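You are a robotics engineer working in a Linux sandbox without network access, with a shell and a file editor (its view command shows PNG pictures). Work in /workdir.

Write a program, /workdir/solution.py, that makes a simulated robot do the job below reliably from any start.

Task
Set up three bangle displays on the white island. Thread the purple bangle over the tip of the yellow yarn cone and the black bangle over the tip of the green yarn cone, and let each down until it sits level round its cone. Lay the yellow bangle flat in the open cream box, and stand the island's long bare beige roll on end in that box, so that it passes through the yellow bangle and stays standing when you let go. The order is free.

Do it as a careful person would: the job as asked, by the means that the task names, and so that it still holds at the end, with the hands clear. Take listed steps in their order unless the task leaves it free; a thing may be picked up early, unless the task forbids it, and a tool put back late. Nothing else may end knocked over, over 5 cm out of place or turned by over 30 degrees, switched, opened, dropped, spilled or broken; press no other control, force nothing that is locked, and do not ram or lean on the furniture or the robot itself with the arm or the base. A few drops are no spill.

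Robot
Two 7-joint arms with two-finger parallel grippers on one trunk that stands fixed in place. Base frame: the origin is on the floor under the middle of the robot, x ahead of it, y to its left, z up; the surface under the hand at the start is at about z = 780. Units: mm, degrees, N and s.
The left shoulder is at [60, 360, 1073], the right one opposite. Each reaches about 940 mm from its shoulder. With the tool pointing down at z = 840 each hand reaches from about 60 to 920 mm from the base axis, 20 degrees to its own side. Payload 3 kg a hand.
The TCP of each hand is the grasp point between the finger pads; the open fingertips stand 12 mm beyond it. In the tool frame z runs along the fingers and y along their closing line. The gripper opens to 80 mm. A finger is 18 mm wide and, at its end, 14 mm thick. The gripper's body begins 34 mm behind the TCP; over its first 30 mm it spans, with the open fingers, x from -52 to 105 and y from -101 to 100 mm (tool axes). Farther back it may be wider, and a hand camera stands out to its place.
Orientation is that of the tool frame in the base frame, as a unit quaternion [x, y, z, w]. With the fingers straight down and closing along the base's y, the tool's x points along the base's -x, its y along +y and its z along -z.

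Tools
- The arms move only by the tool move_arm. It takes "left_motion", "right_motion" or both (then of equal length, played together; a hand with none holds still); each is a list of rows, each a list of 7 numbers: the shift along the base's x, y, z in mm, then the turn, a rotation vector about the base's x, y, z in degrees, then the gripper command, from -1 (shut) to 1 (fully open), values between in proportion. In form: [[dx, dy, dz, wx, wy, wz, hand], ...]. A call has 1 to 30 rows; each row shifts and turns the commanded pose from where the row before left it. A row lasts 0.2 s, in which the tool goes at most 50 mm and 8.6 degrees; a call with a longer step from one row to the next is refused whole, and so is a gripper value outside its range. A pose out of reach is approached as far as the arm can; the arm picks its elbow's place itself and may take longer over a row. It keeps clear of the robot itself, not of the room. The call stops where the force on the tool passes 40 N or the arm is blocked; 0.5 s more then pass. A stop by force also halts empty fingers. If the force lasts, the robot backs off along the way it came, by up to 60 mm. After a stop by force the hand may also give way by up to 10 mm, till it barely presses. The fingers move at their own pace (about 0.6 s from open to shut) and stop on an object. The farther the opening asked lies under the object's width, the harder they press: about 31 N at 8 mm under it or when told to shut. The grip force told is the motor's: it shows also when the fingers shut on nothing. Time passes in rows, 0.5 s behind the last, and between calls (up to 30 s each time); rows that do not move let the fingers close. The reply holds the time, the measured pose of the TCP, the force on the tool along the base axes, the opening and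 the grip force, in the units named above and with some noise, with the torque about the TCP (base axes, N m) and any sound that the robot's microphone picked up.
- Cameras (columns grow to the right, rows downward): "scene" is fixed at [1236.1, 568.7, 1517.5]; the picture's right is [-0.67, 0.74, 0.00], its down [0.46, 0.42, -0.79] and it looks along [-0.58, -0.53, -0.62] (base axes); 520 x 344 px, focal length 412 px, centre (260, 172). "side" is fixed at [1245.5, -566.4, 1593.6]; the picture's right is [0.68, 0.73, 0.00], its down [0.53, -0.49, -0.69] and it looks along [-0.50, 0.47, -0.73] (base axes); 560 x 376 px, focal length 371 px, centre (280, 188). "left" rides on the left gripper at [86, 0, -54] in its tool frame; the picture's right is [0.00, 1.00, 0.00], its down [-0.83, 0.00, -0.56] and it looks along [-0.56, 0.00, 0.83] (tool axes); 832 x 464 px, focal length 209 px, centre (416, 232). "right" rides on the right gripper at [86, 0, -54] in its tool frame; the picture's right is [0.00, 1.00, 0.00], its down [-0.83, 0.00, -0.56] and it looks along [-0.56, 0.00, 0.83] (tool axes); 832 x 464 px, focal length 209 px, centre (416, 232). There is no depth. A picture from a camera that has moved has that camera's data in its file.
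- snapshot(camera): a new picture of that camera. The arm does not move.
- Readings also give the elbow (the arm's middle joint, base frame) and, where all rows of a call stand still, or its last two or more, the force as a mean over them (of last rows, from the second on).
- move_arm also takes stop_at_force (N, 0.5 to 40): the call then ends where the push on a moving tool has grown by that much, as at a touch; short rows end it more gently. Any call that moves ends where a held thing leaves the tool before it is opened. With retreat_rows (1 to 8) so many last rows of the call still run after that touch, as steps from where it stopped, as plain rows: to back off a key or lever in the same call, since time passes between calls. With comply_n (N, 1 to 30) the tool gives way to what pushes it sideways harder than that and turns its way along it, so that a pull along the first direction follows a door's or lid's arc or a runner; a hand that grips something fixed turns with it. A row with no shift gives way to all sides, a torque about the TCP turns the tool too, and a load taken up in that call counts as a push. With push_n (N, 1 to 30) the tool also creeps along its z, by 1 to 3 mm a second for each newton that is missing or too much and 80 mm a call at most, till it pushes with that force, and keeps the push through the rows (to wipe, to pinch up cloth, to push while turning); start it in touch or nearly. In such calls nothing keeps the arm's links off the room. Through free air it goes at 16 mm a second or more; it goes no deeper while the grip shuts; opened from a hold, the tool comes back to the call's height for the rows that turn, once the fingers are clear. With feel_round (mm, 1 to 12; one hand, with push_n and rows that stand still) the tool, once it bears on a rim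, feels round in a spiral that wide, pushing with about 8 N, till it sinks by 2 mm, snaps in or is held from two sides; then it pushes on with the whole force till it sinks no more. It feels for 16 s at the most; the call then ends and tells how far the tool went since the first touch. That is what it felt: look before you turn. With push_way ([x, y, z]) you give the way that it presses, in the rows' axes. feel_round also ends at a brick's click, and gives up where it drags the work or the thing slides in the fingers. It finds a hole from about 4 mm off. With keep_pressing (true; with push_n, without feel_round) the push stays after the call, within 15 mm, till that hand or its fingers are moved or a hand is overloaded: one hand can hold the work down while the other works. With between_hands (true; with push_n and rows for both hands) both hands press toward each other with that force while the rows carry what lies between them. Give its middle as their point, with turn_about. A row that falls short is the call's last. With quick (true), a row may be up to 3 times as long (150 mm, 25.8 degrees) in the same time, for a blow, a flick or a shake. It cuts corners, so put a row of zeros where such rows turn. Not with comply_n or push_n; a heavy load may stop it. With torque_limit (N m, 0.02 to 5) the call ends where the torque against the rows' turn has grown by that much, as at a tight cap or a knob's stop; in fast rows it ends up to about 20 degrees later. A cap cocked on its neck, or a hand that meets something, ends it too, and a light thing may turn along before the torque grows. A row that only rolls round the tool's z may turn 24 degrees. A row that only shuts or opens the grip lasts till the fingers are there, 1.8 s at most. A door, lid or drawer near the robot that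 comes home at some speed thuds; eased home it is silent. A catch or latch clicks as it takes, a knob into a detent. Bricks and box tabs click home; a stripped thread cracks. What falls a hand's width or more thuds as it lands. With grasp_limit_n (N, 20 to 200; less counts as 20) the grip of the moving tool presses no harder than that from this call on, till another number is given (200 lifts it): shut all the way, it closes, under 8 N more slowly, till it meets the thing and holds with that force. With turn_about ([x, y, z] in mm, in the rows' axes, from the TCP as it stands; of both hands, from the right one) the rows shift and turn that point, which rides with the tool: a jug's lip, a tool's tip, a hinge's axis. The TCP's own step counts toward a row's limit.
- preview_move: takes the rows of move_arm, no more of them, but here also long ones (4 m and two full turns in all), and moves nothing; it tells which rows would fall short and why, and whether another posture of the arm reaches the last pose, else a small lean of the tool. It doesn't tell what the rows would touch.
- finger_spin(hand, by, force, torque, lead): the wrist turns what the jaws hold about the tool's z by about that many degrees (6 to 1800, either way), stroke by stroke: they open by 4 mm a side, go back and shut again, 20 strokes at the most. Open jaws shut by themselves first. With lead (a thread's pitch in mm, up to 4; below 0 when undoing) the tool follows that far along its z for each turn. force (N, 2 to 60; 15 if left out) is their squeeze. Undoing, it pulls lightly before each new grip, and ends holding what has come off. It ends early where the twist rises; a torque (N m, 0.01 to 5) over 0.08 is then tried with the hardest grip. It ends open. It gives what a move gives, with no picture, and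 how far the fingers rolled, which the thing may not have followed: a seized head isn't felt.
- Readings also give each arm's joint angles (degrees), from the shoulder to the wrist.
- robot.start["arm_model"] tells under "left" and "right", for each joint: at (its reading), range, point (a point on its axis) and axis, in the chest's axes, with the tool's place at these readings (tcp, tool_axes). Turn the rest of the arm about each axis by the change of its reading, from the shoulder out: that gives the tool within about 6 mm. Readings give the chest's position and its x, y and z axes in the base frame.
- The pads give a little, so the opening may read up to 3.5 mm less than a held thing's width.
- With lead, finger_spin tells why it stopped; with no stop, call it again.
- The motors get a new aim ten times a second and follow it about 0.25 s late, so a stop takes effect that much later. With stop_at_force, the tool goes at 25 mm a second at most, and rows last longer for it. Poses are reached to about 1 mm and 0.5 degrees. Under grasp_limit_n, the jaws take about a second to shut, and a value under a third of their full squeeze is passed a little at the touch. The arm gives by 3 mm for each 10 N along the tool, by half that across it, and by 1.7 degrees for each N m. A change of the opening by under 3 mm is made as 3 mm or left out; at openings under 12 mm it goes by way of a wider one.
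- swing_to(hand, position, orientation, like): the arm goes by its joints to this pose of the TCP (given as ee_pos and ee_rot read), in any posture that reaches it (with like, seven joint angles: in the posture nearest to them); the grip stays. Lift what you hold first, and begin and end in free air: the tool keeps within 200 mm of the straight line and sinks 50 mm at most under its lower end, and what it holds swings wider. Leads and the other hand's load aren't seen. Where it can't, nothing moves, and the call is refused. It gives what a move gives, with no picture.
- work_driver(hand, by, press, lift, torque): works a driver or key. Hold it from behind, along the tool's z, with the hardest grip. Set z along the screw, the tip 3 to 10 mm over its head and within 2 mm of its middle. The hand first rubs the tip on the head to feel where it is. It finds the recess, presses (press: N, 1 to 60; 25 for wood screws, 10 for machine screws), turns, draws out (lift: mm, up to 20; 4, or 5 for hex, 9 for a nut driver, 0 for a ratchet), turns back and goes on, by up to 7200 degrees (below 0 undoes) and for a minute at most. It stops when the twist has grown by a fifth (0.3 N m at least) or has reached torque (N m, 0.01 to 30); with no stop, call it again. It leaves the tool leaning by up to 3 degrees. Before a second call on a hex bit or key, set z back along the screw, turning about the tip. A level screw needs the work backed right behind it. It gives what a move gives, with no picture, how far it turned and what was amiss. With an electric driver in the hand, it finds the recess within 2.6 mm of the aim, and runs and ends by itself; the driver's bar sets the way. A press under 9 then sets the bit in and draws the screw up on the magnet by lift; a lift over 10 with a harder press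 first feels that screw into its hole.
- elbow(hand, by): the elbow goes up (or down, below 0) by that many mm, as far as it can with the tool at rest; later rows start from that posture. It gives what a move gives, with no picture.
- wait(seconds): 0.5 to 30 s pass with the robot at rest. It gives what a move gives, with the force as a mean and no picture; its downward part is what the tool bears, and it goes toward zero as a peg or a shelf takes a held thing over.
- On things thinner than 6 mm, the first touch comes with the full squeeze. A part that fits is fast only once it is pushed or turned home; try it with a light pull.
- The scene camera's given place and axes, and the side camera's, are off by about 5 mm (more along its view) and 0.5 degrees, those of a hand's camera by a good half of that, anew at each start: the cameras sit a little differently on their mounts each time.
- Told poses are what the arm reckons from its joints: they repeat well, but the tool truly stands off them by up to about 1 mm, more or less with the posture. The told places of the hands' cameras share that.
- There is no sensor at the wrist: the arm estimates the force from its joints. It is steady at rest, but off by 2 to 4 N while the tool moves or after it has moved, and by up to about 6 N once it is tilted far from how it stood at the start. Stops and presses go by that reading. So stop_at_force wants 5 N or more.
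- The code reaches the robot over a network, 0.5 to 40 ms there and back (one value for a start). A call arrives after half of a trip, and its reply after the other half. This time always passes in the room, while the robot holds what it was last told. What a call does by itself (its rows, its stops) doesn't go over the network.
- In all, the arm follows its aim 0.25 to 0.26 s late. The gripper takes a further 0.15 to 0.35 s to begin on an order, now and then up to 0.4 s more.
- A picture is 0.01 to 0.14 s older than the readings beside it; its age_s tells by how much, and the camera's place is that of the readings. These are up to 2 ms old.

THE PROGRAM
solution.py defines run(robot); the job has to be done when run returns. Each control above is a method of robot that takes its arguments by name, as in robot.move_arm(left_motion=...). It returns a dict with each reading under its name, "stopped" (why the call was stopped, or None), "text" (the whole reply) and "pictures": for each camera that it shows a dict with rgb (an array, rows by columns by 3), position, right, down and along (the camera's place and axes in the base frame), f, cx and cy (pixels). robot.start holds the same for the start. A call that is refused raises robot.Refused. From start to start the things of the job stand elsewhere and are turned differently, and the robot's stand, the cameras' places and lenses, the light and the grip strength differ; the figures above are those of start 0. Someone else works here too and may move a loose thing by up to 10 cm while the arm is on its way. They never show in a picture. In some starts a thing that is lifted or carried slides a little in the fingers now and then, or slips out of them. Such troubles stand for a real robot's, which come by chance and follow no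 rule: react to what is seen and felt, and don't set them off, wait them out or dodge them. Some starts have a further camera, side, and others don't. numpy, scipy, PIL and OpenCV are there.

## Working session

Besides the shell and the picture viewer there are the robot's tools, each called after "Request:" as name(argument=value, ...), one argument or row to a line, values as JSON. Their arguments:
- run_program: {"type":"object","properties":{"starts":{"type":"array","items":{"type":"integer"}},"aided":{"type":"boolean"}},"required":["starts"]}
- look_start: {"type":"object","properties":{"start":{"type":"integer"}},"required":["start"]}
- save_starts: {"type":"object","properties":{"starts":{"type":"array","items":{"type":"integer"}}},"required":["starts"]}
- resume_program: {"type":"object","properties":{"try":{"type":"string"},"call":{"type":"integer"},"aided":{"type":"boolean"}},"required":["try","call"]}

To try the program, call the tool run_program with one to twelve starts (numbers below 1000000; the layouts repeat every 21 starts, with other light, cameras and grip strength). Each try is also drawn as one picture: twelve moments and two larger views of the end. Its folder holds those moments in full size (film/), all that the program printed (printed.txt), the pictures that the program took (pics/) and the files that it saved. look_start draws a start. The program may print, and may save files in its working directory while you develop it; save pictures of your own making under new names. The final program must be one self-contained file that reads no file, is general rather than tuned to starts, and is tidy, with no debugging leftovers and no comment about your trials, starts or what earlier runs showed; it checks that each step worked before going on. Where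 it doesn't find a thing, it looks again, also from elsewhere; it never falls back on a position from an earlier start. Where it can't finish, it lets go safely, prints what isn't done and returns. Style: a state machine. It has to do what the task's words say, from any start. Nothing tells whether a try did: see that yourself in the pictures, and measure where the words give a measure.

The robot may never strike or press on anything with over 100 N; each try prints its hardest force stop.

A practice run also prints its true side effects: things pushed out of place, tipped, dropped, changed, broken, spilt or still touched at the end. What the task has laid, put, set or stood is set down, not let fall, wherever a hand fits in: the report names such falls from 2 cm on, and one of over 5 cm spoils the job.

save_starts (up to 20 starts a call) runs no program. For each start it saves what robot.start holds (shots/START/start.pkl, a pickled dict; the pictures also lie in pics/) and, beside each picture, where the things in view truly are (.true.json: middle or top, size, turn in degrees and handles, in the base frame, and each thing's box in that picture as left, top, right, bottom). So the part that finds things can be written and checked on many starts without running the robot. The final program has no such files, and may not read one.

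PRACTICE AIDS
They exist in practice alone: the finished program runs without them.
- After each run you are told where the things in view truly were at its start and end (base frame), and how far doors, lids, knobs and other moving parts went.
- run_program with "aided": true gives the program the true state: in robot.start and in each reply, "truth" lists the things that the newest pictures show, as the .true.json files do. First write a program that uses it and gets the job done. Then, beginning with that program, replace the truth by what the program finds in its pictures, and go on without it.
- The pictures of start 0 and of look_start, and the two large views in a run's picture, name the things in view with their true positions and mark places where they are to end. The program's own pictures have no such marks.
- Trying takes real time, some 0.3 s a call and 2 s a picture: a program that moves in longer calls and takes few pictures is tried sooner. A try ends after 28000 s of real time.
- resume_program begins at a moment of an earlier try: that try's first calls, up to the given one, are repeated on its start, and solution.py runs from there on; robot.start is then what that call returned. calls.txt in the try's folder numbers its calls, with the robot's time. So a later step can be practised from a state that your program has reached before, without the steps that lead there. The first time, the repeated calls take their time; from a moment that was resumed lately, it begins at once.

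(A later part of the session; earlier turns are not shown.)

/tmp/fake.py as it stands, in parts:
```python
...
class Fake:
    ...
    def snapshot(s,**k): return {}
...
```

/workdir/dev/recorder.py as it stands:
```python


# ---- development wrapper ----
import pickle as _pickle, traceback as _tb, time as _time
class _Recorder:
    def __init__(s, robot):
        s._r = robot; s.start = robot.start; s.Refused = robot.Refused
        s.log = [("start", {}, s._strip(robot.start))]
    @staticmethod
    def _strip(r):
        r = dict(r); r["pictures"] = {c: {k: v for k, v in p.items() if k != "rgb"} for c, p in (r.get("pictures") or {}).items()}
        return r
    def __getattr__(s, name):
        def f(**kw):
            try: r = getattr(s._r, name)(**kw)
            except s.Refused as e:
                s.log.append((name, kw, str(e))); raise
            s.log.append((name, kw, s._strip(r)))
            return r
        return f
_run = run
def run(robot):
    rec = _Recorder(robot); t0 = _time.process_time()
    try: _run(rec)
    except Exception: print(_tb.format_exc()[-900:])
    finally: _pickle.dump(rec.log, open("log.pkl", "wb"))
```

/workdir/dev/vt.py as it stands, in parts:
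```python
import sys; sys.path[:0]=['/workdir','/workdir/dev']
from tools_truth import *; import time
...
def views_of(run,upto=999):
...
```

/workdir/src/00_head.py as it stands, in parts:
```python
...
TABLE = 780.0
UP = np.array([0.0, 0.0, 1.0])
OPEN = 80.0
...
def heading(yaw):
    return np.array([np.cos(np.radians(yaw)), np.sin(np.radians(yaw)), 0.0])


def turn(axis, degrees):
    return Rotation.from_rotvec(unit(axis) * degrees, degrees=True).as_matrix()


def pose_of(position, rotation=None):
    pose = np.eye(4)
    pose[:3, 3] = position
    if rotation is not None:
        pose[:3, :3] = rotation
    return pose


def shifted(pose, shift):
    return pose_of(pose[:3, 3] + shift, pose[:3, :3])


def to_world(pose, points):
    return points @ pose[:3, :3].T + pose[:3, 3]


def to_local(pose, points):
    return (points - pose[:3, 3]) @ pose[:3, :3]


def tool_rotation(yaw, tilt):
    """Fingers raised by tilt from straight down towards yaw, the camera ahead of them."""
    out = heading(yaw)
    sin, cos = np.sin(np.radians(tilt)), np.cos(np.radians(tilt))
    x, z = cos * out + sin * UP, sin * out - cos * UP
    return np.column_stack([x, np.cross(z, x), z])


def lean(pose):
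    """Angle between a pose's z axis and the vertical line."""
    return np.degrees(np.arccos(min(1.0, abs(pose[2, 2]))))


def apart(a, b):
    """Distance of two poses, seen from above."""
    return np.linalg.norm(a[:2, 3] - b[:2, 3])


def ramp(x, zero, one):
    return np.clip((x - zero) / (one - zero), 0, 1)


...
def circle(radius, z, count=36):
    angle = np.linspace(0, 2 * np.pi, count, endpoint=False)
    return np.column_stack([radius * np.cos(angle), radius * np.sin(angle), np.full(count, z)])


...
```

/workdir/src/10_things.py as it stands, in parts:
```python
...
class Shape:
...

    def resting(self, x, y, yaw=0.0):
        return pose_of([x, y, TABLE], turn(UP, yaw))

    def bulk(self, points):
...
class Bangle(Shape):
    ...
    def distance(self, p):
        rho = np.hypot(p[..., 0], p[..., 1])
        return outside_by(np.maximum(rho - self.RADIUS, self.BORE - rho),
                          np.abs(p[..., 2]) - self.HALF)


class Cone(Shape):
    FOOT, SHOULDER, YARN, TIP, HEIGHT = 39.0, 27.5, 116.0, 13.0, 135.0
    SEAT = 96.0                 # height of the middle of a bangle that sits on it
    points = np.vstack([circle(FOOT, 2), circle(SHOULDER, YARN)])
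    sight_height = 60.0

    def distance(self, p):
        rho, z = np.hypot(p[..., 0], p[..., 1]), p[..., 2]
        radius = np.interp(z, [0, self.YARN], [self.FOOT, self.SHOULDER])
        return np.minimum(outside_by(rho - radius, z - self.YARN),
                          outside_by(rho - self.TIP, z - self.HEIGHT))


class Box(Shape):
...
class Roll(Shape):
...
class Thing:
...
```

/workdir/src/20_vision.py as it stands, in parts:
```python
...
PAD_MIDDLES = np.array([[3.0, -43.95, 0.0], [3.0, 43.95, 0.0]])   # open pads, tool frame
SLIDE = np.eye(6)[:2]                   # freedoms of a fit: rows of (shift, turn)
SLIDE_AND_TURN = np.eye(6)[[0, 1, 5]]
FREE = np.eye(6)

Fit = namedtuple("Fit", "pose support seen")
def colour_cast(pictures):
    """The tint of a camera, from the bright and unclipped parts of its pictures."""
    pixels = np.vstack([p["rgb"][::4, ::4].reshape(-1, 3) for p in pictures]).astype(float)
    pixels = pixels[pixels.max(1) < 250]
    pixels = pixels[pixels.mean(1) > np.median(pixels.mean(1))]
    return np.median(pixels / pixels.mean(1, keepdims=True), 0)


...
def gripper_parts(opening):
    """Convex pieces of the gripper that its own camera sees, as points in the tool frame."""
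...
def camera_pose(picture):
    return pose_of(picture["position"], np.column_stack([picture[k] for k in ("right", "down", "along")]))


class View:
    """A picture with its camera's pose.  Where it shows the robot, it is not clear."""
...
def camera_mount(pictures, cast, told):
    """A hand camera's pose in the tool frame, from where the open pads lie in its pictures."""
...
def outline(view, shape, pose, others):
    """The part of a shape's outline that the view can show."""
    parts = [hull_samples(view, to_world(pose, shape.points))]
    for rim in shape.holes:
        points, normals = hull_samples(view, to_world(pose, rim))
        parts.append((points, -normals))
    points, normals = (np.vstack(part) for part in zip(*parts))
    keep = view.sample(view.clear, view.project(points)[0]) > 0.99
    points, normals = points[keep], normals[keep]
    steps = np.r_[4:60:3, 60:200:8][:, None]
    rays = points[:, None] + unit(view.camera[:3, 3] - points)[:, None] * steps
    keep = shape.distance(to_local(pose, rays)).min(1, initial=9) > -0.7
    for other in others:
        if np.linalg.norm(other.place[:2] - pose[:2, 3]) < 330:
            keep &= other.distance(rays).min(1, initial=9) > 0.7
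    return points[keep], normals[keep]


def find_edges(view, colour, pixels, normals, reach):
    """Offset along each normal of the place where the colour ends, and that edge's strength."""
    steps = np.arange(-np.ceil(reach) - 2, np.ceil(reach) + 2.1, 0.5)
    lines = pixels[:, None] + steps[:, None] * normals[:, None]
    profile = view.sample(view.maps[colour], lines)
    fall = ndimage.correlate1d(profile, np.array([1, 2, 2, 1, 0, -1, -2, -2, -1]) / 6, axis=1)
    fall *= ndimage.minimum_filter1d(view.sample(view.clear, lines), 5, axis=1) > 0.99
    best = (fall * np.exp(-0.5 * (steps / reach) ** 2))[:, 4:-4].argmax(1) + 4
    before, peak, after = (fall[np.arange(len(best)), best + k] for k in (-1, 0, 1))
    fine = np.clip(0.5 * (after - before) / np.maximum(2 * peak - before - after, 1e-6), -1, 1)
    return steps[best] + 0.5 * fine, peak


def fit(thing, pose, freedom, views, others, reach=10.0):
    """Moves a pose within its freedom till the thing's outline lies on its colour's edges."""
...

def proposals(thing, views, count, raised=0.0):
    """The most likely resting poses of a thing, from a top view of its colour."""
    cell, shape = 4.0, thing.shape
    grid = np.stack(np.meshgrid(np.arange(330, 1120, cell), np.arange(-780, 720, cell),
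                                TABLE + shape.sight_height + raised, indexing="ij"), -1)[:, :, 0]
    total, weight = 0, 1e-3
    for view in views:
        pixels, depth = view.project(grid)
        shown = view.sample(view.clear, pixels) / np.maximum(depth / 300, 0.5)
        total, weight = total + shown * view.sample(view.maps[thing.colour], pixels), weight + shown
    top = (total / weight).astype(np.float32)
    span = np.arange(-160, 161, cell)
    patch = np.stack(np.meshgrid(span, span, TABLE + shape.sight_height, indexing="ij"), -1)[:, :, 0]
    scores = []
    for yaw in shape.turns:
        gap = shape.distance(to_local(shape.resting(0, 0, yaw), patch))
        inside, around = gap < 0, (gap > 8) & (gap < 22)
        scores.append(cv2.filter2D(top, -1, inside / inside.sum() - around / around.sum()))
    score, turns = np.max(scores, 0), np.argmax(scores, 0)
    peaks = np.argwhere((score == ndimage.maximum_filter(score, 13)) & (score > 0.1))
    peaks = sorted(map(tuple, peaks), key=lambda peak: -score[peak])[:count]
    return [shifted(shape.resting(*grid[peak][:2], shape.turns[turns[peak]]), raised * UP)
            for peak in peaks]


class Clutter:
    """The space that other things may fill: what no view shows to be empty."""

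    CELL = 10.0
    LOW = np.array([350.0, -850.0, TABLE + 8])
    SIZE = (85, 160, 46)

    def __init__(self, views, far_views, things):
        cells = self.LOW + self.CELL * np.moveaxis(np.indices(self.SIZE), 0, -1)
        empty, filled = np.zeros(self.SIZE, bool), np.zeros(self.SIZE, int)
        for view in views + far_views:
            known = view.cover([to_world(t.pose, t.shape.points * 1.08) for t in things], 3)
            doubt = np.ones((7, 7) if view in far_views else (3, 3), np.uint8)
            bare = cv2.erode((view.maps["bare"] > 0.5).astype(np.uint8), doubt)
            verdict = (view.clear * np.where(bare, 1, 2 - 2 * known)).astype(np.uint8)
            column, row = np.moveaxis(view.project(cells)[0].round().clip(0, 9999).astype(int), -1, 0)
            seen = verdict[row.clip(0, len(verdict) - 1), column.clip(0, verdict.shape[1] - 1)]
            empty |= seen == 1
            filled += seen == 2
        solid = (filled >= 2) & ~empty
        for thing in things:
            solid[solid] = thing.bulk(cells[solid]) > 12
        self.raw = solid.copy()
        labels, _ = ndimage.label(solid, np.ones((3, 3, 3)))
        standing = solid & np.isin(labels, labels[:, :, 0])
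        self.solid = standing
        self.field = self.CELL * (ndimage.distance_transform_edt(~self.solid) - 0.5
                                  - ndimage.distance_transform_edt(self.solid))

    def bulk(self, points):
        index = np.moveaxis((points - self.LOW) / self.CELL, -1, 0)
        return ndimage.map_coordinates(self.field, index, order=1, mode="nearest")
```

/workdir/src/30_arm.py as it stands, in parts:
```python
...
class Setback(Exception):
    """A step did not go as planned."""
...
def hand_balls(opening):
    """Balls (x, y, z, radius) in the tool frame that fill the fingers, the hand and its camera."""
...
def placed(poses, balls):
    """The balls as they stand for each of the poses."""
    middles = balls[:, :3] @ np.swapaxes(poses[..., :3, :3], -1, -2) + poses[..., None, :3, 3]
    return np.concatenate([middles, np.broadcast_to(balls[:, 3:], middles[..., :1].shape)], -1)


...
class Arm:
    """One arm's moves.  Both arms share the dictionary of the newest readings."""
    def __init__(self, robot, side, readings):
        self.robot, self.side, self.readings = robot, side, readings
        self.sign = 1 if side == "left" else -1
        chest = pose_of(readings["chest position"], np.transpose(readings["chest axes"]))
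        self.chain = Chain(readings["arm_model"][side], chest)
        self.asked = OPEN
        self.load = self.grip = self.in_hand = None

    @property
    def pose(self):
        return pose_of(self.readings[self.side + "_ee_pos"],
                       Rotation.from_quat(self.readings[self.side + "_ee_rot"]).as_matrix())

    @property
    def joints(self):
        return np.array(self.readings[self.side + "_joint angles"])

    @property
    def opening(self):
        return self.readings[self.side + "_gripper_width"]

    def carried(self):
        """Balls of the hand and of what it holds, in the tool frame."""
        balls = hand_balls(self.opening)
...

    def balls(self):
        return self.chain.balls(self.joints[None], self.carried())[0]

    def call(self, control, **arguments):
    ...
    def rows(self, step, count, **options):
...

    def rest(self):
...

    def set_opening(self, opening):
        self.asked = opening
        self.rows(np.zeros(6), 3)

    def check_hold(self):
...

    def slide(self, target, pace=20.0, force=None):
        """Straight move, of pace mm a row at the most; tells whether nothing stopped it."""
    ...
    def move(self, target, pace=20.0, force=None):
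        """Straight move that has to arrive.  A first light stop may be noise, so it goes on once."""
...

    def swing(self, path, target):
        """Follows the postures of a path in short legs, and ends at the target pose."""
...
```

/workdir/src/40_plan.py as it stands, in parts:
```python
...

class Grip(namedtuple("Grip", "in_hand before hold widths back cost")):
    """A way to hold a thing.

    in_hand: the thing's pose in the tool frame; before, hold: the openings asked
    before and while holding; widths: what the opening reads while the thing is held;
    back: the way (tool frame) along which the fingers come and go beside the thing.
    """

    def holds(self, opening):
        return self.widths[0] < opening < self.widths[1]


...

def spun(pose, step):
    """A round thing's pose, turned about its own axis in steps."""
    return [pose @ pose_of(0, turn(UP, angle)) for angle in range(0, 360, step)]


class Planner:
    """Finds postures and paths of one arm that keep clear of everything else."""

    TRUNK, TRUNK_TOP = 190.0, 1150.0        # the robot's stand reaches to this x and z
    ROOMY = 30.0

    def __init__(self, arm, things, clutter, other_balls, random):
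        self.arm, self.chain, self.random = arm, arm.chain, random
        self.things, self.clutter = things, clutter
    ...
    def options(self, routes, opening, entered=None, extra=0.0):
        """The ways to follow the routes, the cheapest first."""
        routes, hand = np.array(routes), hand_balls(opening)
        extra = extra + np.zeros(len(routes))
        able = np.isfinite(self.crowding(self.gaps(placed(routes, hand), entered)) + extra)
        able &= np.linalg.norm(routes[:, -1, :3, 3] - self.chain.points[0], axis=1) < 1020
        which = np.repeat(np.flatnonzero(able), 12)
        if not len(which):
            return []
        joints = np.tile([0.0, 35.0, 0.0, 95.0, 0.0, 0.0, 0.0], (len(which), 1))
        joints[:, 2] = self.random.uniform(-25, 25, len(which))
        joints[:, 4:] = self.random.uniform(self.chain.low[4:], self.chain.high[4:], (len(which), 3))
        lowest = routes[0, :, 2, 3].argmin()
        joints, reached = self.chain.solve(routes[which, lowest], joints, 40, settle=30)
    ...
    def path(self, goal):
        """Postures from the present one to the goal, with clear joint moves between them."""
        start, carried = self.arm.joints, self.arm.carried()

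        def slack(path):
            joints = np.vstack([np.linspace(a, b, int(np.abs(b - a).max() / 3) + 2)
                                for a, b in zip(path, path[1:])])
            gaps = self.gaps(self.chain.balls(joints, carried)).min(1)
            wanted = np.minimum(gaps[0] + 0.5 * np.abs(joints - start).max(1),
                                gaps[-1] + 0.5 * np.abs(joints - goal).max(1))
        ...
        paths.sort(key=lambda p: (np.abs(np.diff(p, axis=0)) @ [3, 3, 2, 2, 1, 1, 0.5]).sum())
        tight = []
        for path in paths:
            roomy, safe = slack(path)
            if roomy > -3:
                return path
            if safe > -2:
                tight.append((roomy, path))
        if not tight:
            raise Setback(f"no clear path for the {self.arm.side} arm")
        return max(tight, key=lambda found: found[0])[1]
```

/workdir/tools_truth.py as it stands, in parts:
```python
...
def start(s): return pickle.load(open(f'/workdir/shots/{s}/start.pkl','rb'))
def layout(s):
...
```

```bash
cd /workdir; python3 - <<'EOF'
s=open('src/20_vision.py').read()
a=s.index("    steps = np.r_[4:60:3, 60:200:8]"); b=s.index("def find_edges")
s=s[:a]+'''    length = np.linalg.norm(view.camera[:3, 3] - points, axis=1, keepdims=True)
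    way = (view.camera[:3, 3] - points) / length
    rays = points[:, None] + way[:, None] * np.arange(4, 80, 3)[:, None]
    keep = shape.distance(to_local(pose, rays)).min(1, initial=9) > -0.7
    for other in others:
        size = other.shape.size
        nearest = np.sum((other.place - points) * way, 1, keepdims=True)
        if np.linalg.norm(points + nearest * way - other.place, axis=1).min(initial=size) < size:
            steps = np.clip(nearest + np.linspace(-size, size, 48), 3, length)
            keep &= other.distance(points[:, None] + way[:, None] * steps[..., None]).min(1) > 0.7
    return points[keep], normals[keep]


'''+s[b:]
s=s.replace('''SLIDE = np.eye(6)[:2]                   # freedoms of a fit: rows of (shift, turn)
SLIDE_AND_TURN = np.eye(6)[[0, 1, 5]]
FREE = np.eye(6)
''','''FREE = np.eye(6)                        # freedoms of a fit: rows of (shift, turn)
SHIFT = FREE[:3]
SLIDE = FREE[[0, 1, 5]]
''')
a=s.index("        self.raw = solid.copy()"); b=s.index("    def bulk(self, points):\n        index")
s=s[:a]+'''        self.solid = self.supported(solid)
        self.field = self.CELL * (ndimage.distance_transform_edt(~self.solid) - 0.5
                                  - ndimage.distance_transform_edt(self.solid))

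    def supported(self, solid):
        """Keeps what stands on the island.

        Bright metal passes for empty, so tall things are taken to go on upwards, and
        loose parts above them count too.
        """
        labels, _ = ndimage.label(solid, np.ones((3, 3, 3)))
        standing = solid & np.isin(labels, labels[3:, :, 0])
        high = standing & (np.arange(self.SIZE[2]) * self.CELL > self.TALL)
        footprint = (standing & np.isin(labels, labels[high])).any(2)
        above = ndimage.binary_dilation(footprint, iterations=2)[..., None]
        return standing | (solid & above) | np.logical_or.accumulate(high, axis=2)

'''+s[b:]
s=s.replace('''    CELL = 10.0
    LOW = np.array([350.0, -850.0, TABLE + 8])
    SIZE = (85, 160, 46)''','''    CELL, TALL = 10.0, 170.0
    LOW = np.array([480.0, -850.0, TABLE + 8])
    SIZE = (72, 160, 45)''')
s=s.replace('''        index = np.moveaxis((points - self.LOW) / self.CELL, -1, 0)
        return ndimage.map_coordinates(self.field, index, order=1, mode="nearest")
''','''        index = (points - self.LOW) / self.CELL
        inside = np.clip(index, 0, np.array(self.SIZE) - 1)
        gap = ndimage.map_coordinates(self.field, np.moveaxis(inside, -1, 0), order=1)
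        beyond = self.CELL * np.linalg.norm(index - inside, axis=-1)
        return np.where(beyond > 0, np.hypot(np.maximum(gap, 0), beyond), gap)
''')
s=s.rstrip()+'''


class Scene:
    """Where the things are, as far as the pictures have shown."""

    SURE, ENOUGH = 0.56, 24     # share and number of outline points that make a find

    def __init__(self):
        self.cones = [Thing(colour, "cone", Cone()) for colour in ("yellow", "green")]
        self.box = Thing("cream", "box", Box())
        self.roll = Thing("cream", "roll", Roll())
        self.bangles = [Thing(colour, "bangle", Bangle())
                        for colour in ("purple", "black", "yellow", "brown")]
        self.things = [*self.cones, self.box, self.roll, *self.bangles]
        self.clutter = None

    def known(self, but=None):
        return [thing for thing in self.things if thing.pose is not None and thing is not but]

    def usual_poses(self, thing, views):
        """Poses in which a thing may rest: on the island, in the box or on a cone."""
        poses = proposals(thing, views, 4)
        if self.box.pose is not None and thing is not self.box and thing not in self.cones:
            poses.append(pose_of(self.box.place + (Box.WALL + thing.shape.HALF) * UP))
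        if thing in self.bangles:
            poses += [shifted(cone.pose, Cone.SEAT * UP) for cone in self.cones if cone.pose is not None]
        return poses

    def odd_poses(self, thing, views):
        """Poses from which to look for a bangle or the roll that leans on something."""
        if thing is self.roll:
            return [pose @ pose_of(0, turn([0, 1, 0], slope))
                    for pose in proposals(thing, views, 2, 25) for slope in (-14, 0, 14)]
        seeds = [(pose[:3, 3], slope) for raised, slope in ((16, 25), (28, 50), (31, 90))
                 for pose in proposals(thing, views, 2, raised)]
        seeds += [(cone.place + Cone.YARN * UP, 35) for cone in self.cones if cone.pose is not None]
        return [pose_of(place, turn(heading(yaw), slope))
                for place, slope in seeds for yaw in range(0, 360, 60)]

    def sound(self, thing, found, solids):
        """Whether a fit is well supported and does not lie within the solids or the island."""
        points = to_world(found.pose, thing.shape.points)
        return (found.support > self.SURE and found.seen >= self.ENOUGH and points[:, 2].min() > TABLE - 8
                and all(solid.distance(points).min() > -9 and solid.distance(found.pose[:3, 3] + 9 * UP) > -9
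                        or self.threaded(thing, found.pose, solid) for solid in solids))

    def threaded(self, thing, pose, solid):
        return thing in self.bangles and pose[2, 3] > TABLE + 75 * (solid in self.cones)

    def refine(self, thing, pose, views, others, reach):
        """Fits a pose as it rests; a loose thing also in all ways, if that explains the views better."""
        found = fit(thing, pose, SLIDE, views, others, reach)
        if thing is self.roll or thing in self.bangles:
            free = fit(thing, found.pose, FREE, views, others, 8)
            if free.support > found.support + 0.12 and differ(free.pose, found.pose, 6, 5):
                return free
        return found

    def search(self, thing, views, others, within=np.inf):
        """The best fit of a thing, no farther than within from where it was, or None."""
        def best(poses, freedom):
            if thing.pose is not None:
                poses = [pose for pose in poses if apart(pose, thing.pose) < within]
            finds = [fit(thing, pose, freedom, views, others, 14) for pose in poses]
            finds = [self.refine(thing, found.pose, views, others, 6) for found in finds if found.support > 0.3]
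            return max((found for found in finds if self.sound(thing, found, others)),
                       key=lambda found: found.support * found.seen ** 0.2, default=None)

        found = best(self.usual_poses(thing, views), SLIDE)
        if not found and (thing is self.roll or thing in self.bangles):
            found = best(self.odd_poses(thing, views), FREE)
        return found

    def survey(self, views, far_views):
        """Finds everything anew."""
        for thing in self.things:
            thing.pose = None
        for thing in self.things:
            found = self.search(thing, views, self.known())
            thing.pose = found.pose if found else None
        self.clutter = Clutter(views, far_views, self.known())

    def track(self, thing, views):
        """Looks for a thing where it was, then around there.  Returns its pose, or None."""
        others = self.known(but=thing)
        found = self.refine(thing, thing.pose, views, others, 10)
        if not self.sound(thing, found, []):
            found = self.search(thing, views, others, 170)
        return found.pose if found else None

    def notice_moves(self, views, but):
        """Follows things that have plainly moved, and tells whether there were any."""
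        moved = False
        for thing in self.known():
            others = self.known(but=thing)
            still = thing in but or fit(thing, thing.pose, SLIDE, views, others)
            if thing in but or still.seen < 2 * self.ENOUGH or still.support > 0.4:
                continue
            finds = [fit(thing, pose, SLIDE, views, others, 14) for pose in proposals(thing, views, 3)
                     if 15 < apart(pose, thing.pose) < 170]
            for found in finds:
                if found.support > 0.7 and self.sound(thing, found, others):
                    thing.pose, moved = found.pose, True
        return moved


'''
open('src/20_vision.py','w').write(s)

s=open('src/00_head.py').read()
s=s.replace('''def ramp(x''','''def differ(a, b, shift, angle):
    """Whether two poses differ by more than a shift, or their z axes by more than an angle."""
    return (np.linalg.norm(a[:3, 3] - b[:3, 3]) > shift
            or abs(a[:3, 2] @ b[:3, 2]) < np.cos(np.radians(angle)))


def ramp(x''')
open('src/00_head.py','w').write(s)

s=open('src/10_things.py').read()
s=s.replace('''    def resting(self, x, y, yaw=0.0):
        return pose_of([x, y, TABLE], turn(UP, yaw))
''','''    @property
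    def size(self):
        return np.linalg.norm(self.points, axis=1).max() + 5

    def resting(self, x, y, yaw=0.0):
        return pose_of([x, y, TABLE], turn(UP, yaw))
''')
s=s.replace('''    points = np.vstack([circle(FOOT, 2), circle(SHOULDER, YARN)])
''','''    points = np.vstack([circle(FOOT, 2), circle(SHOULDER, YARN)])
    size = HEIGHT
''')
open('src/10_things.py','w').write(s)

s=open('src/30_arm.py').read()
s=s.replace('''        self.load = self.grip = self.in_hand = None
''','''        self.load = self.grip = self.in_hand = None
        self.cast = self.mount = None
''')
s=s.replace('''    def balls(self):
        return self.chain.balls(self.joints[None], self.carried())[0]
''','''    def balls(self):
        return self.chain.balls(self.joints[None], hand_balls(self.opening))[0]
''')
s=s.replace('''    def set_opening(self''','''    def shoot(self):
        """A picture of the hand's camera, with the tool's pose and the opening."""
        self.rest()
        return self.robot.snapshot(camera=self.side)["pictures"][self.side], self.pose, self.opening

    def calibrate(self, shots):
        """Finds the camera's tint and mounting from shots with open fingers."""
        pictures = [picture for picture, _, _ in shots]
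        self.cast = colour_cast(pictures)
        told = np.linalg.inv(shots[-1][1]) @ camera_pose(pictures[-1])
        self.mount = camera_mount(pictures, self.cast, told)

    def view(self, shot, other_balls):
        picture, tool, opening = shot
        parts = [to_world(tool, part) for part in gripper_parts(opening)]
        return View(picture, self.cast, tool @ self.mount, other_balls, parts)

    def set_opening(self''')
s=s.replace('''        self.asked = opening
        self.rows(np.zeros(6), 3)
''','''        if opening != self.asked or abs(opening - self.opening) > 4:
            self.asked = opening
            self.rows(np.zeros(6), 3)
''')
open('src/30_arm.py','w').write(s)

s=open('src/40_plan.py').read()
a=s.index("class Grip("); b=s.index("def spun(")
s=s[:a]+'''class Grip(namedtuple("Grip", "in_hand before hold after widths come go cost")):
    """A way to hold a thing.

    in_hand: the thing's pose in the tool frame; before, hold, after: the openings asked
    in turn; widths: what the opening reads while the thing is held; come, go: where
    (tool frame) the fingers come down beside the thing, and where they leave it to.
    """

    def holds(self, opening):
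        return self.widths[0] < opening < self.widths[1]


def outside_grip(tilt):
    """Across a bangle, which leaves its bore free.  The fingers slide in from the side."""
    tool = pose_of([-4, 0, 8.8], tool_rotation(0, tilt))
    back = -tool[0, :3]
    return Grip(np.linalg.inv(tool), OPEN, 0.0, OPEN, (55, 79), 26 * back, 36 * back, abs(tilt - 38) / 40)


def inside_grip(tilt):
    """Fingers spread in a bangle's bore, which lets it down between close walls."""
    tool = pose_of([-tilt / 10, 0, 8.5 + tilt / 12], tool_rotation(0, tilt))
    return Grip(np.linalg.inv(tool), 14.0, 48.0, 14.0, (22, 42), 0 * UP, 0 * UP, abs(tilt) / 40)


def roll_grip(above_middle, camera_up, opening):
    """Across the roll, between its middle and the end that will be on top."""
    tool = pose_of([-1, 0, above_middle], tool_rotation(0, 90) @ turn(UP, 0 if camera_up else 180))
    cost = abs(above_middle - 30) / 100 + 0.2 * (opening < 70) + 0.3 * (not camera_up)
    return Grip(np.linalg.inv(tool), opening, 0.0, OPEN, (32, 50), 0 * UP, -80 * UP, cost)


OUTSIDE_GRIPS = [outside_grip(tilt) for tilt in (24, 36, 46)]
INSIDE_GRIPS = [inside_grip(tilt) for tilt in (0, 12, 22, 32)]
ROLL_GRIPS = [roll_grip(*choice) for choice in itertools.product((5, 30, 60), (True, False), (74, 56))]

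# A route is a row of tool poses, which the arm enters at the first and then follows in
# straight moves.  An option adds the postures along it and its cost.
Option = namedtuple("Option", "cost route joints")
WORK = 4                        # index of the pose at which the fingers close or open


def pick_route(tool, grip):
    beside = shifted(tool, tool[:3, :3] @ grip.come)
    return ([shifted(beside, height * UP) for height in (120, 80, 40, 0)]
            + [shifted(tool, height * UP) for height in (0, 55, 110)])


def place_route(tool, grip, hover):
    beside = shifted(tool, tool[:3, :3] @ grip.go)
    return ([shifted(tool, height * UP) for height in np.linspace(hover, 0, WORK + 1)]
            + [shifted(beside, height * UP) for height in (0, 50, 100)])


'''+s[b:]
open('src/40_plan.py','w').write(s)
EOF
cat > src/50_job.py <<'EOF'
# --------------------------------------------------------------------------
# The goals
# --------------------------------------------------------------------------

class Goal:
    """A thing, and where it is to be.

    base: what it is set on or into; stops: the heights above its place at which it is
    lined up on the way down; play: how far above its place it may come to rest.
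    """

    axis = UP
    entered = None

    def __init__(self, thing, base):
        self.thing, self.base = thing, base

    def ready(self):
        return self.thing.pose is not None and self.base.pose is not None

    def poses(self):
        return spun(pose_of(self.place), 15)

    def met(self):
        return (self.ready() and apart(self.thing.pose, pose_of(self.place)) < self.near
                and abs(self.thing.place[2] - self.place[2]) < 11 and lean(self.thing.pose) < 9)


class OnCone(Goal):
    grips, stops, play, near = OUTSIDE_GRIPS, (80, 33), 10, 12

    def __str__(self):
        return f"the {self.thing.name} level round the {self.base.name}"

    @property
    def place(self):
        return self.base.place + Cone.SEAT * UP


class InBox(Goal):
    grips, stops, play, near = INSIDE_GRIPS, (130, 55), 8, 24

    def __str__(self):
        return f"the {self.thing.name} flat in the box"

    @property
    def entered(self):
        return self.base

    @property
    def place(self):
        return self.base.place + (Box.WALL + Bangle.HALF) * UP


class Standing(Goal):
    grips, stops, play, near = ROLL_GRIPS, (75, 26), 8, 20

    def __init__(self, thing, bedding):
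        super().__init__(thing, bedding.thing)
        self.bedding = bedding

    def __str__(self):
        return f"the roll on end in the box, through the {self.base.name}"

    def ready(self):
        return super().ready() and self.bedding.met()

    @property
    def place(self):
        return np.r_[self.base.place[:2], TABLE + Box.WALL + Roll.HALF]


class OnIsland(Goal):
    """A free spot, where a thing is put down to be taken up in another way."""

    stops, play = (100, 30), 12

    def __init__(self, thing, scene, random):
        super().__init__(thing, None)
        self.grips = ROLL_GRIPS if thing is scene.roll else OUTSIDE_GRIPS + INSIDE_GRIPS
        spots = np.array([thing.shape.resting(*spot) for spot in
                          random.uniform([520, -380, 0], [820, 380, 180], (400, 3))])
        middles = placed(spots, thing.shape.balls)[..., :3]
        room = [solid.bulk(middles) for solid in [*scene.known(but=thing), scene.clutter]]
        room = np.min(room + [middles[..., 0] - 420], axis=(0, 2))
        self.spot = spots[np.argmax(np.minimum(room, 120) - 0.1 * np.abs(spots[:, 1, 3]))]
        self.place, self.axis = self.spot[:3, 3], self.spot[:3, 2]

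    def poses(self):
        return spun(self.spot, 15) + spun(flipped(self.spot), 15)


# --------------------------------------------------------------------------
# The job
# --------------------------------------------------------------------------

class Job:
    """The state machine.  Each state is a method that returns the next one.

    survey -> choose -> reach -> grasp -> carry -> lower -> release -> choose -> ...
    A failed check leads to recover.  The job ends when a survey shows all goals met.
    """

    HIGH = 1290.0
    LOOKOUTS = ((800, 430, 15), (680, 130, -20), (540, 420, 0))     # x, y, yaw for the left hand
    MOST_SETBACKS, MOST_PLANS = 14, 40

    def __init__(self, robot):
        self.robot = robot
        readings = dict(robot.start)
        self.arms = [Arm(robot, side, readings) for side in ("left", "right")]
        self.random = np.random.default_rng(0)
        self.scene = scene = Scene()
        purple, black, yellow, _ = scene.bangles
        bedding = InBox(yellow, scene.box)
        self.goals = [OnCone(purple, scene.cones[0]), OnCone(black, scene.cones[1]),
                      bedding, Standing(scene.roll, bedding)]
        self.arm, self.goal, self.grip, self.option = self.arms[0], None, None, None
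        self.surveyed = False
        self.setbacks = self.plans = self.surveys = 0
        self.tries = Counter()

    def run(self):
        state = self.begin
        while state:
            try:
                state = state()
            except Setback as setback:
                print(f"Setback: {setback}.")
                self.setbacks += 1
                state = self.recover if self.setbacks <= self.MOST_SETBACKS + 3 else None
        for goal in self.goals:
            print(f"{'Done' if goal.met() else 'Not done'}: {goal}.")

    # Helpers

    def other(self, arm):
        return self.arms[arm is self.arms[0]]

    def planner(self, arm, but=None, other_balls=None):
        other = self.other(arm)
        if other_balls is None:
            other_balls = other.chain.balls(other.joints[None], other.carried())[0]
        return Planner(arm, self.scene.known(but or arm.load), self.scene.clutter, other_balls, self.random)

    def travel(self, arm, options, planner=None):
        """Swings to the first of the options that a clear path leads to, and returns it."""
        planner = planner or self.planner(arm)
        for option in options[:12]:
            path = planner.path(option.joints[0])
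            if path:
                arm.swing(path, option.route[0])
                return option
        raise Setback(f"there is no clear way for the {arm.side} arm")

    def go_high(self, arm, lookout):
        x, y, yaw = lookout
        pose = pose_of([x, arm.sign * y, self.HIGH], tool_rotation(arm.sign * yaw, 34))
        if differ(pose, arm.pose, 10, 3):
            self.travel(arm, self.planner(arm).options([[pose]], OPEN))

    def park(self):
        """Takes both hands clear, the higher one first."""
        for arm in sorted(self.arms, key=lambda arm: -arm.pose[2, 3]):
            self.go_high(arm, self.LOOKOUTS[-1])
            arm.set_opening(OPEN)

    def look(self, arm):
        view = arm.view(arm.shoot(), self.other(arm).balls())
        if self.arm.load:
            self.arm.check_hold()
            self.arm.load.pose = self.arm.pose @ self.arm.in_hand
        return [view]

    def find_again(self, thing, views):
        pose = self.scene.track(thing, views)
        if pose is None:
            raise Setback(f"the {thing.name} is not where it was")
        thing.pose = pose

    def check_load(self, views):
        """Measures how the load sits in the fingers."""
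        arm, load = self.arm, self.arm.load
        others = self.scene.known(but=load)
        across = arm.pose[:3, 1]
        for pitch in (0, -20, 20, -45, 45):
            guess = pose_of(load.place, turn(across, pitch) @ load.pose[:3, :3])
            found = held_fit(load, guess, arm.pose, views, others)
            if found.support > Scene.SURE and found.seen >= Scene.ENOUGH:
                load.pose = found.pose
                arm.in_hand = np.linalg.inv(arm.pose) @ load.pose
                return
        raise Setback(f"the {load.name} does not sit in the fingers as it should")

    def pick_options(self, arm, thing, grip):
        tools = np.array(spun(thing.pose, 15) + spun(flipped(thing.pose), 15)) @ np.linalg.inv(grip.in_hand)
        tools = tools[tools[:, 2, 2] < 0.1]
        extra = grip.cost + 3 * np.abs(tools[:, 2, 1])
        extra += self.random.uniform(0, self.tries[thing], len(tools))
        return self.planner(arm, but=thing).options(
            [pick_route(tool, grip) for tool in tools], grip.before, self.scene.box, extra)

    def place_options(self, arm, goal, grip, in_hand):
        tools = np.array(goal.poses()) @ np.linalg.inv(in_hand)
        tools = tools[tools[:, 2, 2] < 0.4]
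        extra = 3 * np.abs(tools[:, 2, 1]) + self.random.uniform(0, self.tries[goal.thing], len(tools))
        opening = max(grip.after, np.mean(grip.widths))
        return self.planner(arm, but=goal.thing).options(
            [place_route(tool, grip, goal.stops[0]) for tool in tools], opening, goal.entered, extra)

    def plan(self, goal):
        """The hand and grip that suit both the picking and the placing best, or None."""
        plans = []
        for arm, grip in itertools.product(self.arms, goal.grips):
            picks = self.pick_options(arm, goal.thing, grip)
            places = picks and self.place_options(arm, goal, grip, grip.in_hand)
            if places:
                plans.append((picks[0].cost + places[0].cost, arm, grip, picks))
        return min(plans, key=lambda plan: plan[0], default=None)

    def post_observer(self):
        """Brings the free hand's camera to where it sees the roll and the box from the side."""
        holder, helper = self.arm, self.other(self.arm)
        swept = holder.chain.balls(self.option.joints, holder.carried()).reshape(-1, 4)
        base, routes, extra = self.goal.base.place, [], []
        for yaw, away, height in itertools.product(range(0, 360, 15), (340, 420), (290, 370)):
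            tool = pose_of(base - away * heading(yaw) + height * UP, tool_rotation(yaw, 15))
            sight = np.linspace(base, (tool @ helper.mount)[:3, 3], 30)
            hidden = min(cone.bulk(sight).min() for cone in self.scene.cones if cone.pose is not None)
            along = heading(yaw) @ holder.pose[:3, 2]
            routes.append([tool])
            extra.append(np.inf if along > 0.6 else 2 * along ** 2 + 3 * ramp(hidden, 40, 0) + away / 200)
        planner = self.planner(helper, other_balls=swept)
        options = planner.options(routes, OPEN, extra=np.array(extra))
        if options:
            self.travel(helper, options)

    def aim(self, height):
        """The tool pose that holds the load as its goal wants it, at a height above its place."""
        rotation, in_hand = self.option.route[WORK][:3, :3], self.arm.in_hand
        axis = rotation @ in_hand[:3, 2]
        wanted = self.goal.axis * np.sign(self.goal.axis @ axis)
        rotation = turn(np.cross(axis, wanted), np.degrees(np.arccos(min(1, axis @ wanted)))) @ rotation
        return pose_of(self.goal.place + height * UP - rotation @ in_hand[:3, 3], rotation)

    def watch(self):
        """Looks at the load and at its base.  Tells whether the plan for setting it down holds."""
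        arm, goal = self.arm, self.goal
        standing = isinstance(goal, Standing)
        views = self.look(self.other(arm) if standing else arm)
        if not goal.base:
            return True
        self.check_load(views)
        moved = self.scene.notice_moves(views, but=(goal.thing, goal.base))
        self.find_again(goal.base, views)
        if not goal.ready():
            self.find_again(self.scene.box, views)
        if not goal.ready():
            raise Setback(f"the {goal.base.name} is out of place")
        return not moved and not differ(self.aim(0), self.option.route[WORK], 22, 8)

    # States

    def begin(self):
        for arm in sorted(self.arms, key=lambda arm: arm.sign * arm.pose[1, 3], reverse=True):
            x, y, _ = self.LOOKOUTS[-1]
            arm.move(pose_of([x, arm.sign * y, self.HIGH], arm.pose[:3, :3]), 45)
        return self.survey

    def survey(self):
        """Looks over the island with both hands; each time from other places."""
        views = []
        for arm in self.arms:
            aside = self.random.uniform(-1, 0.5, (2, 3)) * [90, 70, 15] * (self.surveys > 0)
            shots = []
            for lookout in [*(self.LOOKOUTS[:2] + aside), self.LOOKOUTS[-1]]:
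                self.go_high(arm, lookout)
                shots.append(arm.shoot())
            if arm.mount is None:
                arm.calibrate(shots)
            views += [arm.view(shot, self.other(arm).balls()) for shot in shots]
        balls = np.vstack([arm.balls() for arm in self.arms])
        pictures = [self.robot.snapshot(camera=camera)["pictures"][camera]
                    for camera in ("scene", "side") if camera in self.robot.start["pictures"]]
        self.scene.survey(views, [View(p, colour_cast([p]), camera_pose(p), balls) for p in pictures])
        self.surveys += 1
        self.surveyed = True
        return self.choose

    def choose(self):
        """Plans the next goal; if none can be planned, a move that makes room for one."""
        left = [goal for goal in self.goals if not goal.met()]
        if not left:
            return None if self.surveyed else self.survey
        self.plans += 1
        if self.setbacks > self.MOST_SETBACKS or self.plans > self.MOST_PLANS:
            return self.finish
        ready = sorted((goal for goal in left if goal.ready()), key=lambda goal: self.tries[goal.thing] // 3)
        detours = (OnIsland(goal.thing, self.scene, self.random) for goal in ready)
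        for goal in itertools.chain(ready, detours):
            plan = self.plan(goal)
            if plan:
                _, self.arm, self.grip, self.picks = plan
                self.goal = goal
                return self.reach
        raise Setback("what is left cannot be seen or reached")

    def reach(self):
        """Brings the fingers to the thing, and follows it with the camera on the way."""
        arm, thing, grip = self.arm, self.goal.thing, self.grip
        self.surveyed = False
        self.go_high(self.other(arm), self.LOOKOUTS[-1])
        arm.set_opening(grip.before)
        route, planned = self.travel(arm, self.picks).route, thing.pose
        for following in (2, 3, WORK) if grip.come.any() else (2, WORK):
            views = self.look(arm)
            moved = self.scene.notice_moves(views, but=(thing,))
            self.find_again(thing, views)
            if moved or differ(thing.pose, planned, 14, 6):
                arm.move(route[0])
                return self.choose
            arm.move(follow(planned, thing.pose) @ route[following], force=None if following == 2 else 6)
        return self.grasp

    def grasp(self):
        arm, thing = self.arm, self.goal.thing
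        self.tries[thing] += 1
        arm.set_opening(self.grip.hold)
        arm.load, arm.grip = thing, self.grip
        arm.in_hand = np.linalg.inv(arm.pose) @ thing.pose
        arm.check_hold()
        arm.move(shifted(arm.pose, 110 * UP), 14)
        if thing is not self.scene.roll:
            self.check_load(self.look(arm))
        return self.carry

    def carry(self):
        arm = self.arm
        self.plans += 1
        if self.plans > self.MOST_PLANS + 5:
            raise Setback(f"the {arm.load.name} could not be lined up")
        self.go_high(self.other(arm), self.LOOKOUTS[-1])
        self.option = self.travel(arm, self.place_options(arm, self.goal, arm.grip, arm.in_hand))
        if isinstance(self.goal, Standing):
            self.post_observer()
        return self.lower

    def lower(self):
        """Lines the load up at each stop, then lets it down till it rests."""
        arm, goal = self.arm, self.goal
        hover, low = goal.stops
        if not self.watch():
            return self.carry
        arm.move(self.aim(hover))
        for _ in range(3):
            for _ in range(3):
                arm.move(self.aim(low), force=6)
                if not self.watch():
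                    arm.move(shifted(arm.pose, (hover - low) * UP))
                    return self.carry
                if not differ(self.aim(low), arm.pose, 1.5, 1.5):
                    break
            for force in (5, 7):
                touched = not arm.slide(self.aim(-16), 3, force)
                if touched and arm.pose[2, 3] < self.aim(goal.play)[2, 3]:
                    return self.release
            arm.move(shifted(arm.pose, (self.aim(low)[2, 3] - arm.pose[2, 3]) * UP))
        raise Setback(f"the {goal.thing.name} did not go down into its place")

    def release(self):
        """Lets go, draws the fingers away and looks how the thing has come to rest."""
        arm, thing = self.arm, self.goal.thing
        thing.pose = arm.pose @ arm.in_hand
        arm.load = None
        arm.set_opening(arm.grip.after)
        if arm.grip.go.any():
            arm.move(shifted(arm.pose, arm.pose[:3, :3] @ arm.grip.go), 10)
        arm.slide(shifted(arm.pose, 100 * UP))
        self.find_again(thing, self.look(self.other(arm) if isinstance(self.goal, Standing) else arm))
        self.park()
        return self.choose

    def recover(self):
        """Draws the hand up.  What it still holds is put down; then everything is looked for anew."""
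        arm = self.arm
        arm.rest()
        if arm.load and not arm.grip.holds(arm.opening):
            arm.load.pose = arm.load = None
        if arm.load and isinstance(self.goal, OnIsland):
            return self.let_go
        if arm.pose[2, 3] < TABLE + 260:
            arm.slide(shifted(arm.pose, 110 * UP), force=10)
        if arm.load:
            self.goal = OnIsland(arm.load, self.scene, self.random)
            return self.carry
        self.park()
        return self.survey

    def let_go(self):
        """Lowers the load where it is till it touches, and opens."""
        arm = self.arm
        while arm.pose[2, 3] > TABLE + 20 and arm.slide(shifted(arm.pose, -60 * UP), 4, 6):
            pass
        arm.load.pose = arm.load = None
        arm.set_opening(arm.grip.after)
        return self.recover

    def finish(self):
        self.park()


def run(robot):
    Job(robot).run()
EOF
python3 - <<'EOF'
s=open('/workdir/src/40_plan.py').read()
s=s.replace('''class Planner:''','''def flipped(pose):
    return pose @ pose_of(0, turn([1, 0, 0], 180))


def follow(before, now):
    """The least motion that takes a round thing from one pose to another."""
    axis = now[:3, 2] * np.sign(now[:3, 2] @ before[:3, 2])
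    rotation = bend(before[:3, 2], axis)
    return pose_of(now[:3, 3] - rotation @ before[:3, 3], rotation)


class Planner:''')
s=s.replace('''        if not tight:
            raise Setback(f"no clear path for the {self.arm.side} arm")
        return max(tight, key=lambda found: found[0])[1]''','''        return max(tight, key=lambda found: found[0])[1] if tight else None''')
s=s.replace('''with clear joint moves between them."""''','''with clear joint moves between them, or None."""''')
s=s.replace('''        routes, hand = np.array(routes), hand_balls(opening)
''','''        if not routes:
            return []
        routes, hand = np.array(routes), hand_balls(opening)
''')
s=s.replace("routes[:, -1, :3, 3] - self.chain.points[0], axis=1) < 1020","routes[..., :3, 3] - self.chain.points[0], axis=2).max(1) < 1050")
open('/workdir/src/40_plan.py','w').write(s)
s=open('/workdir/src/00_head.py').read()
s=s.replace('''def pose_of(''','''def bend(start, end):
    """The least rotation that takes one direction to another."""
    return turn(np.cross(start, end), np.degrees(np.arccos(np.clip(start @ end, -1, 1))))


def pose_of(''',1)
open('/workdir/src/00_head.py','w').write(s)
s=open('/workdir/src/50_job.py').read()
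s=s.replace('''        wanted = self.goal.axis * np.sign(self.goal.axis @ axis)
        rotation = turn(np.cross(axis, wanted), np.degrees(np.arccos(min(1, axis @ wanted)))) @ rotation
''','''        rotation = bend(axis, self.goal.axis * np.sign(self.goal.axis @ axis)) @ rotation
''')
open('/workdir/src/50_job.py','w').write(s)
s=open('/workdir/src/20_vision.py').read()
s=s.replace('''def proposals(''','''def held_fit(thing, pose, tool, views, others):
    """Fits a thing that is held.  It can slide between the pads and turn about their line."""
    slides = np.hstack([tool[:3, :3].T, np.zeros((3, 3))])
    if isinstance(thing.shape, Roll):
        return fit(thing, pose, np.vstack([slides[[0, 2]], np.r_[0, 0, 0, tool[:3, 1]]]), views, others, 18)
    free = fit(thing, pose, FREE, views, others, 10)
    if differ(free.pose, pose, np.inf, 3):
        return free
    return fit(thing, pose_of(free.pose[:3, 3], pose[:3, :3]), slides, views, others, 3)


def proposals(''').replace("SHIFT = FREE[:3]\n","")
open('/workdir/src/20_vision.py','w').write(s)
s=open('/workdir/dev/recorder.py').read()
s=s[:s.index("_run = run")]+'''_run = run
_print = print
_lines = []
_rec = None
def print(*a):
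    _lines.append(f"[{len(_rec.log) - 1}] " + " ".join(map(str, a)))
def _wrap(name):
    f = getattr(Job, name)
    def g(self, *a, **k):
        t0 = _time.process_time(); n0 = len(_rec.log) - 1
        try: return f(self, *a, **k)
        finally:
            extra = ""
            if name == "choose" and self.goal: extra = f"{self.arm.side} {self.goal.thing.name} {type(self.goal).__name__} cost {self.picks[0].cost:.1f}"
            if name == "carry" and self.option: extra = f"cost {self.option.cost:.1f}"
            _lines.append(f"  <{name} {n0}-{len(_rec.log) - 1} cpu {_time.process_time() - t0:.1f} {extra}>")
    setattr(Job, name, g)
if "Job" in globals():
    for _n in "begin survey choose reach grasp carry lower release recover let_go finish".split():
        if hasattr(Job, _n): _wrap(_n)
def run(robot):
    global _rec
    _rec = _Recorder(robot)
    try: _run(_rec)
    except Exception: _lines.append(_tb.format_exc()[-1200:])
    finally:
        _pickle.dump(_rec.log, open("log.pkl", "wb")); open("states.txt", "w").write("\\n".join(_lines) + "\\n")
        for l in _lines:
            if not l.startswith("  <") and "] Done" not in l: _print(l[:700] if "Traceback" not in l else l)
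'''
open('/workdir/dev/recorder.py','w').write(s)
EOF
cat > dev/build.sh <<'EOF'
#!/bin/bash
cd /workdir
python3 - "$1" <<'PY'
import sys
parts=[open(f'src/{n}.py').read().strip('\n') for n in ('00_head','10_things','20_vision','30_arm','40_plan','50_job')]
s='\n\n\n'.join(parts)+'\n'
open('dev/core.py','w').write(s)
if sys.argv[1]!='final': s+=open('dev/recorder.py').read()
open('solution.py','w').write(s)
PY
python3 -c "import solution"; rm -rf __pycache__
EOF
chmod +x dev/build.sh; dev/build.sh
cat > /tmp/p.py <<'EOF'
import sys; sys.path[:0]=['/workdir/dev']
exec(open('/workdir/dev/vt.py').read()); import core as S
class R: pass
for s in map(int,sys.argv[1:]):
    V,F,rd=views_of(f'009_start{s}'); r=R(); r.start=rd; J=S.Job(r); t0=time.time(); J.scene.survey(V,F); L=layout(s)
    print(s,[None if t.pose is None else round(float(np.linalg.norm(t.place[:2]-L[k][:2])),1) for t,k in zip(J.scene.things,'ycone gcone box roll purple black yellow brown'.split())],[round(float(t.place[2])) for t in J.scene.known()],f'{time.time()-t0:.1f}s')
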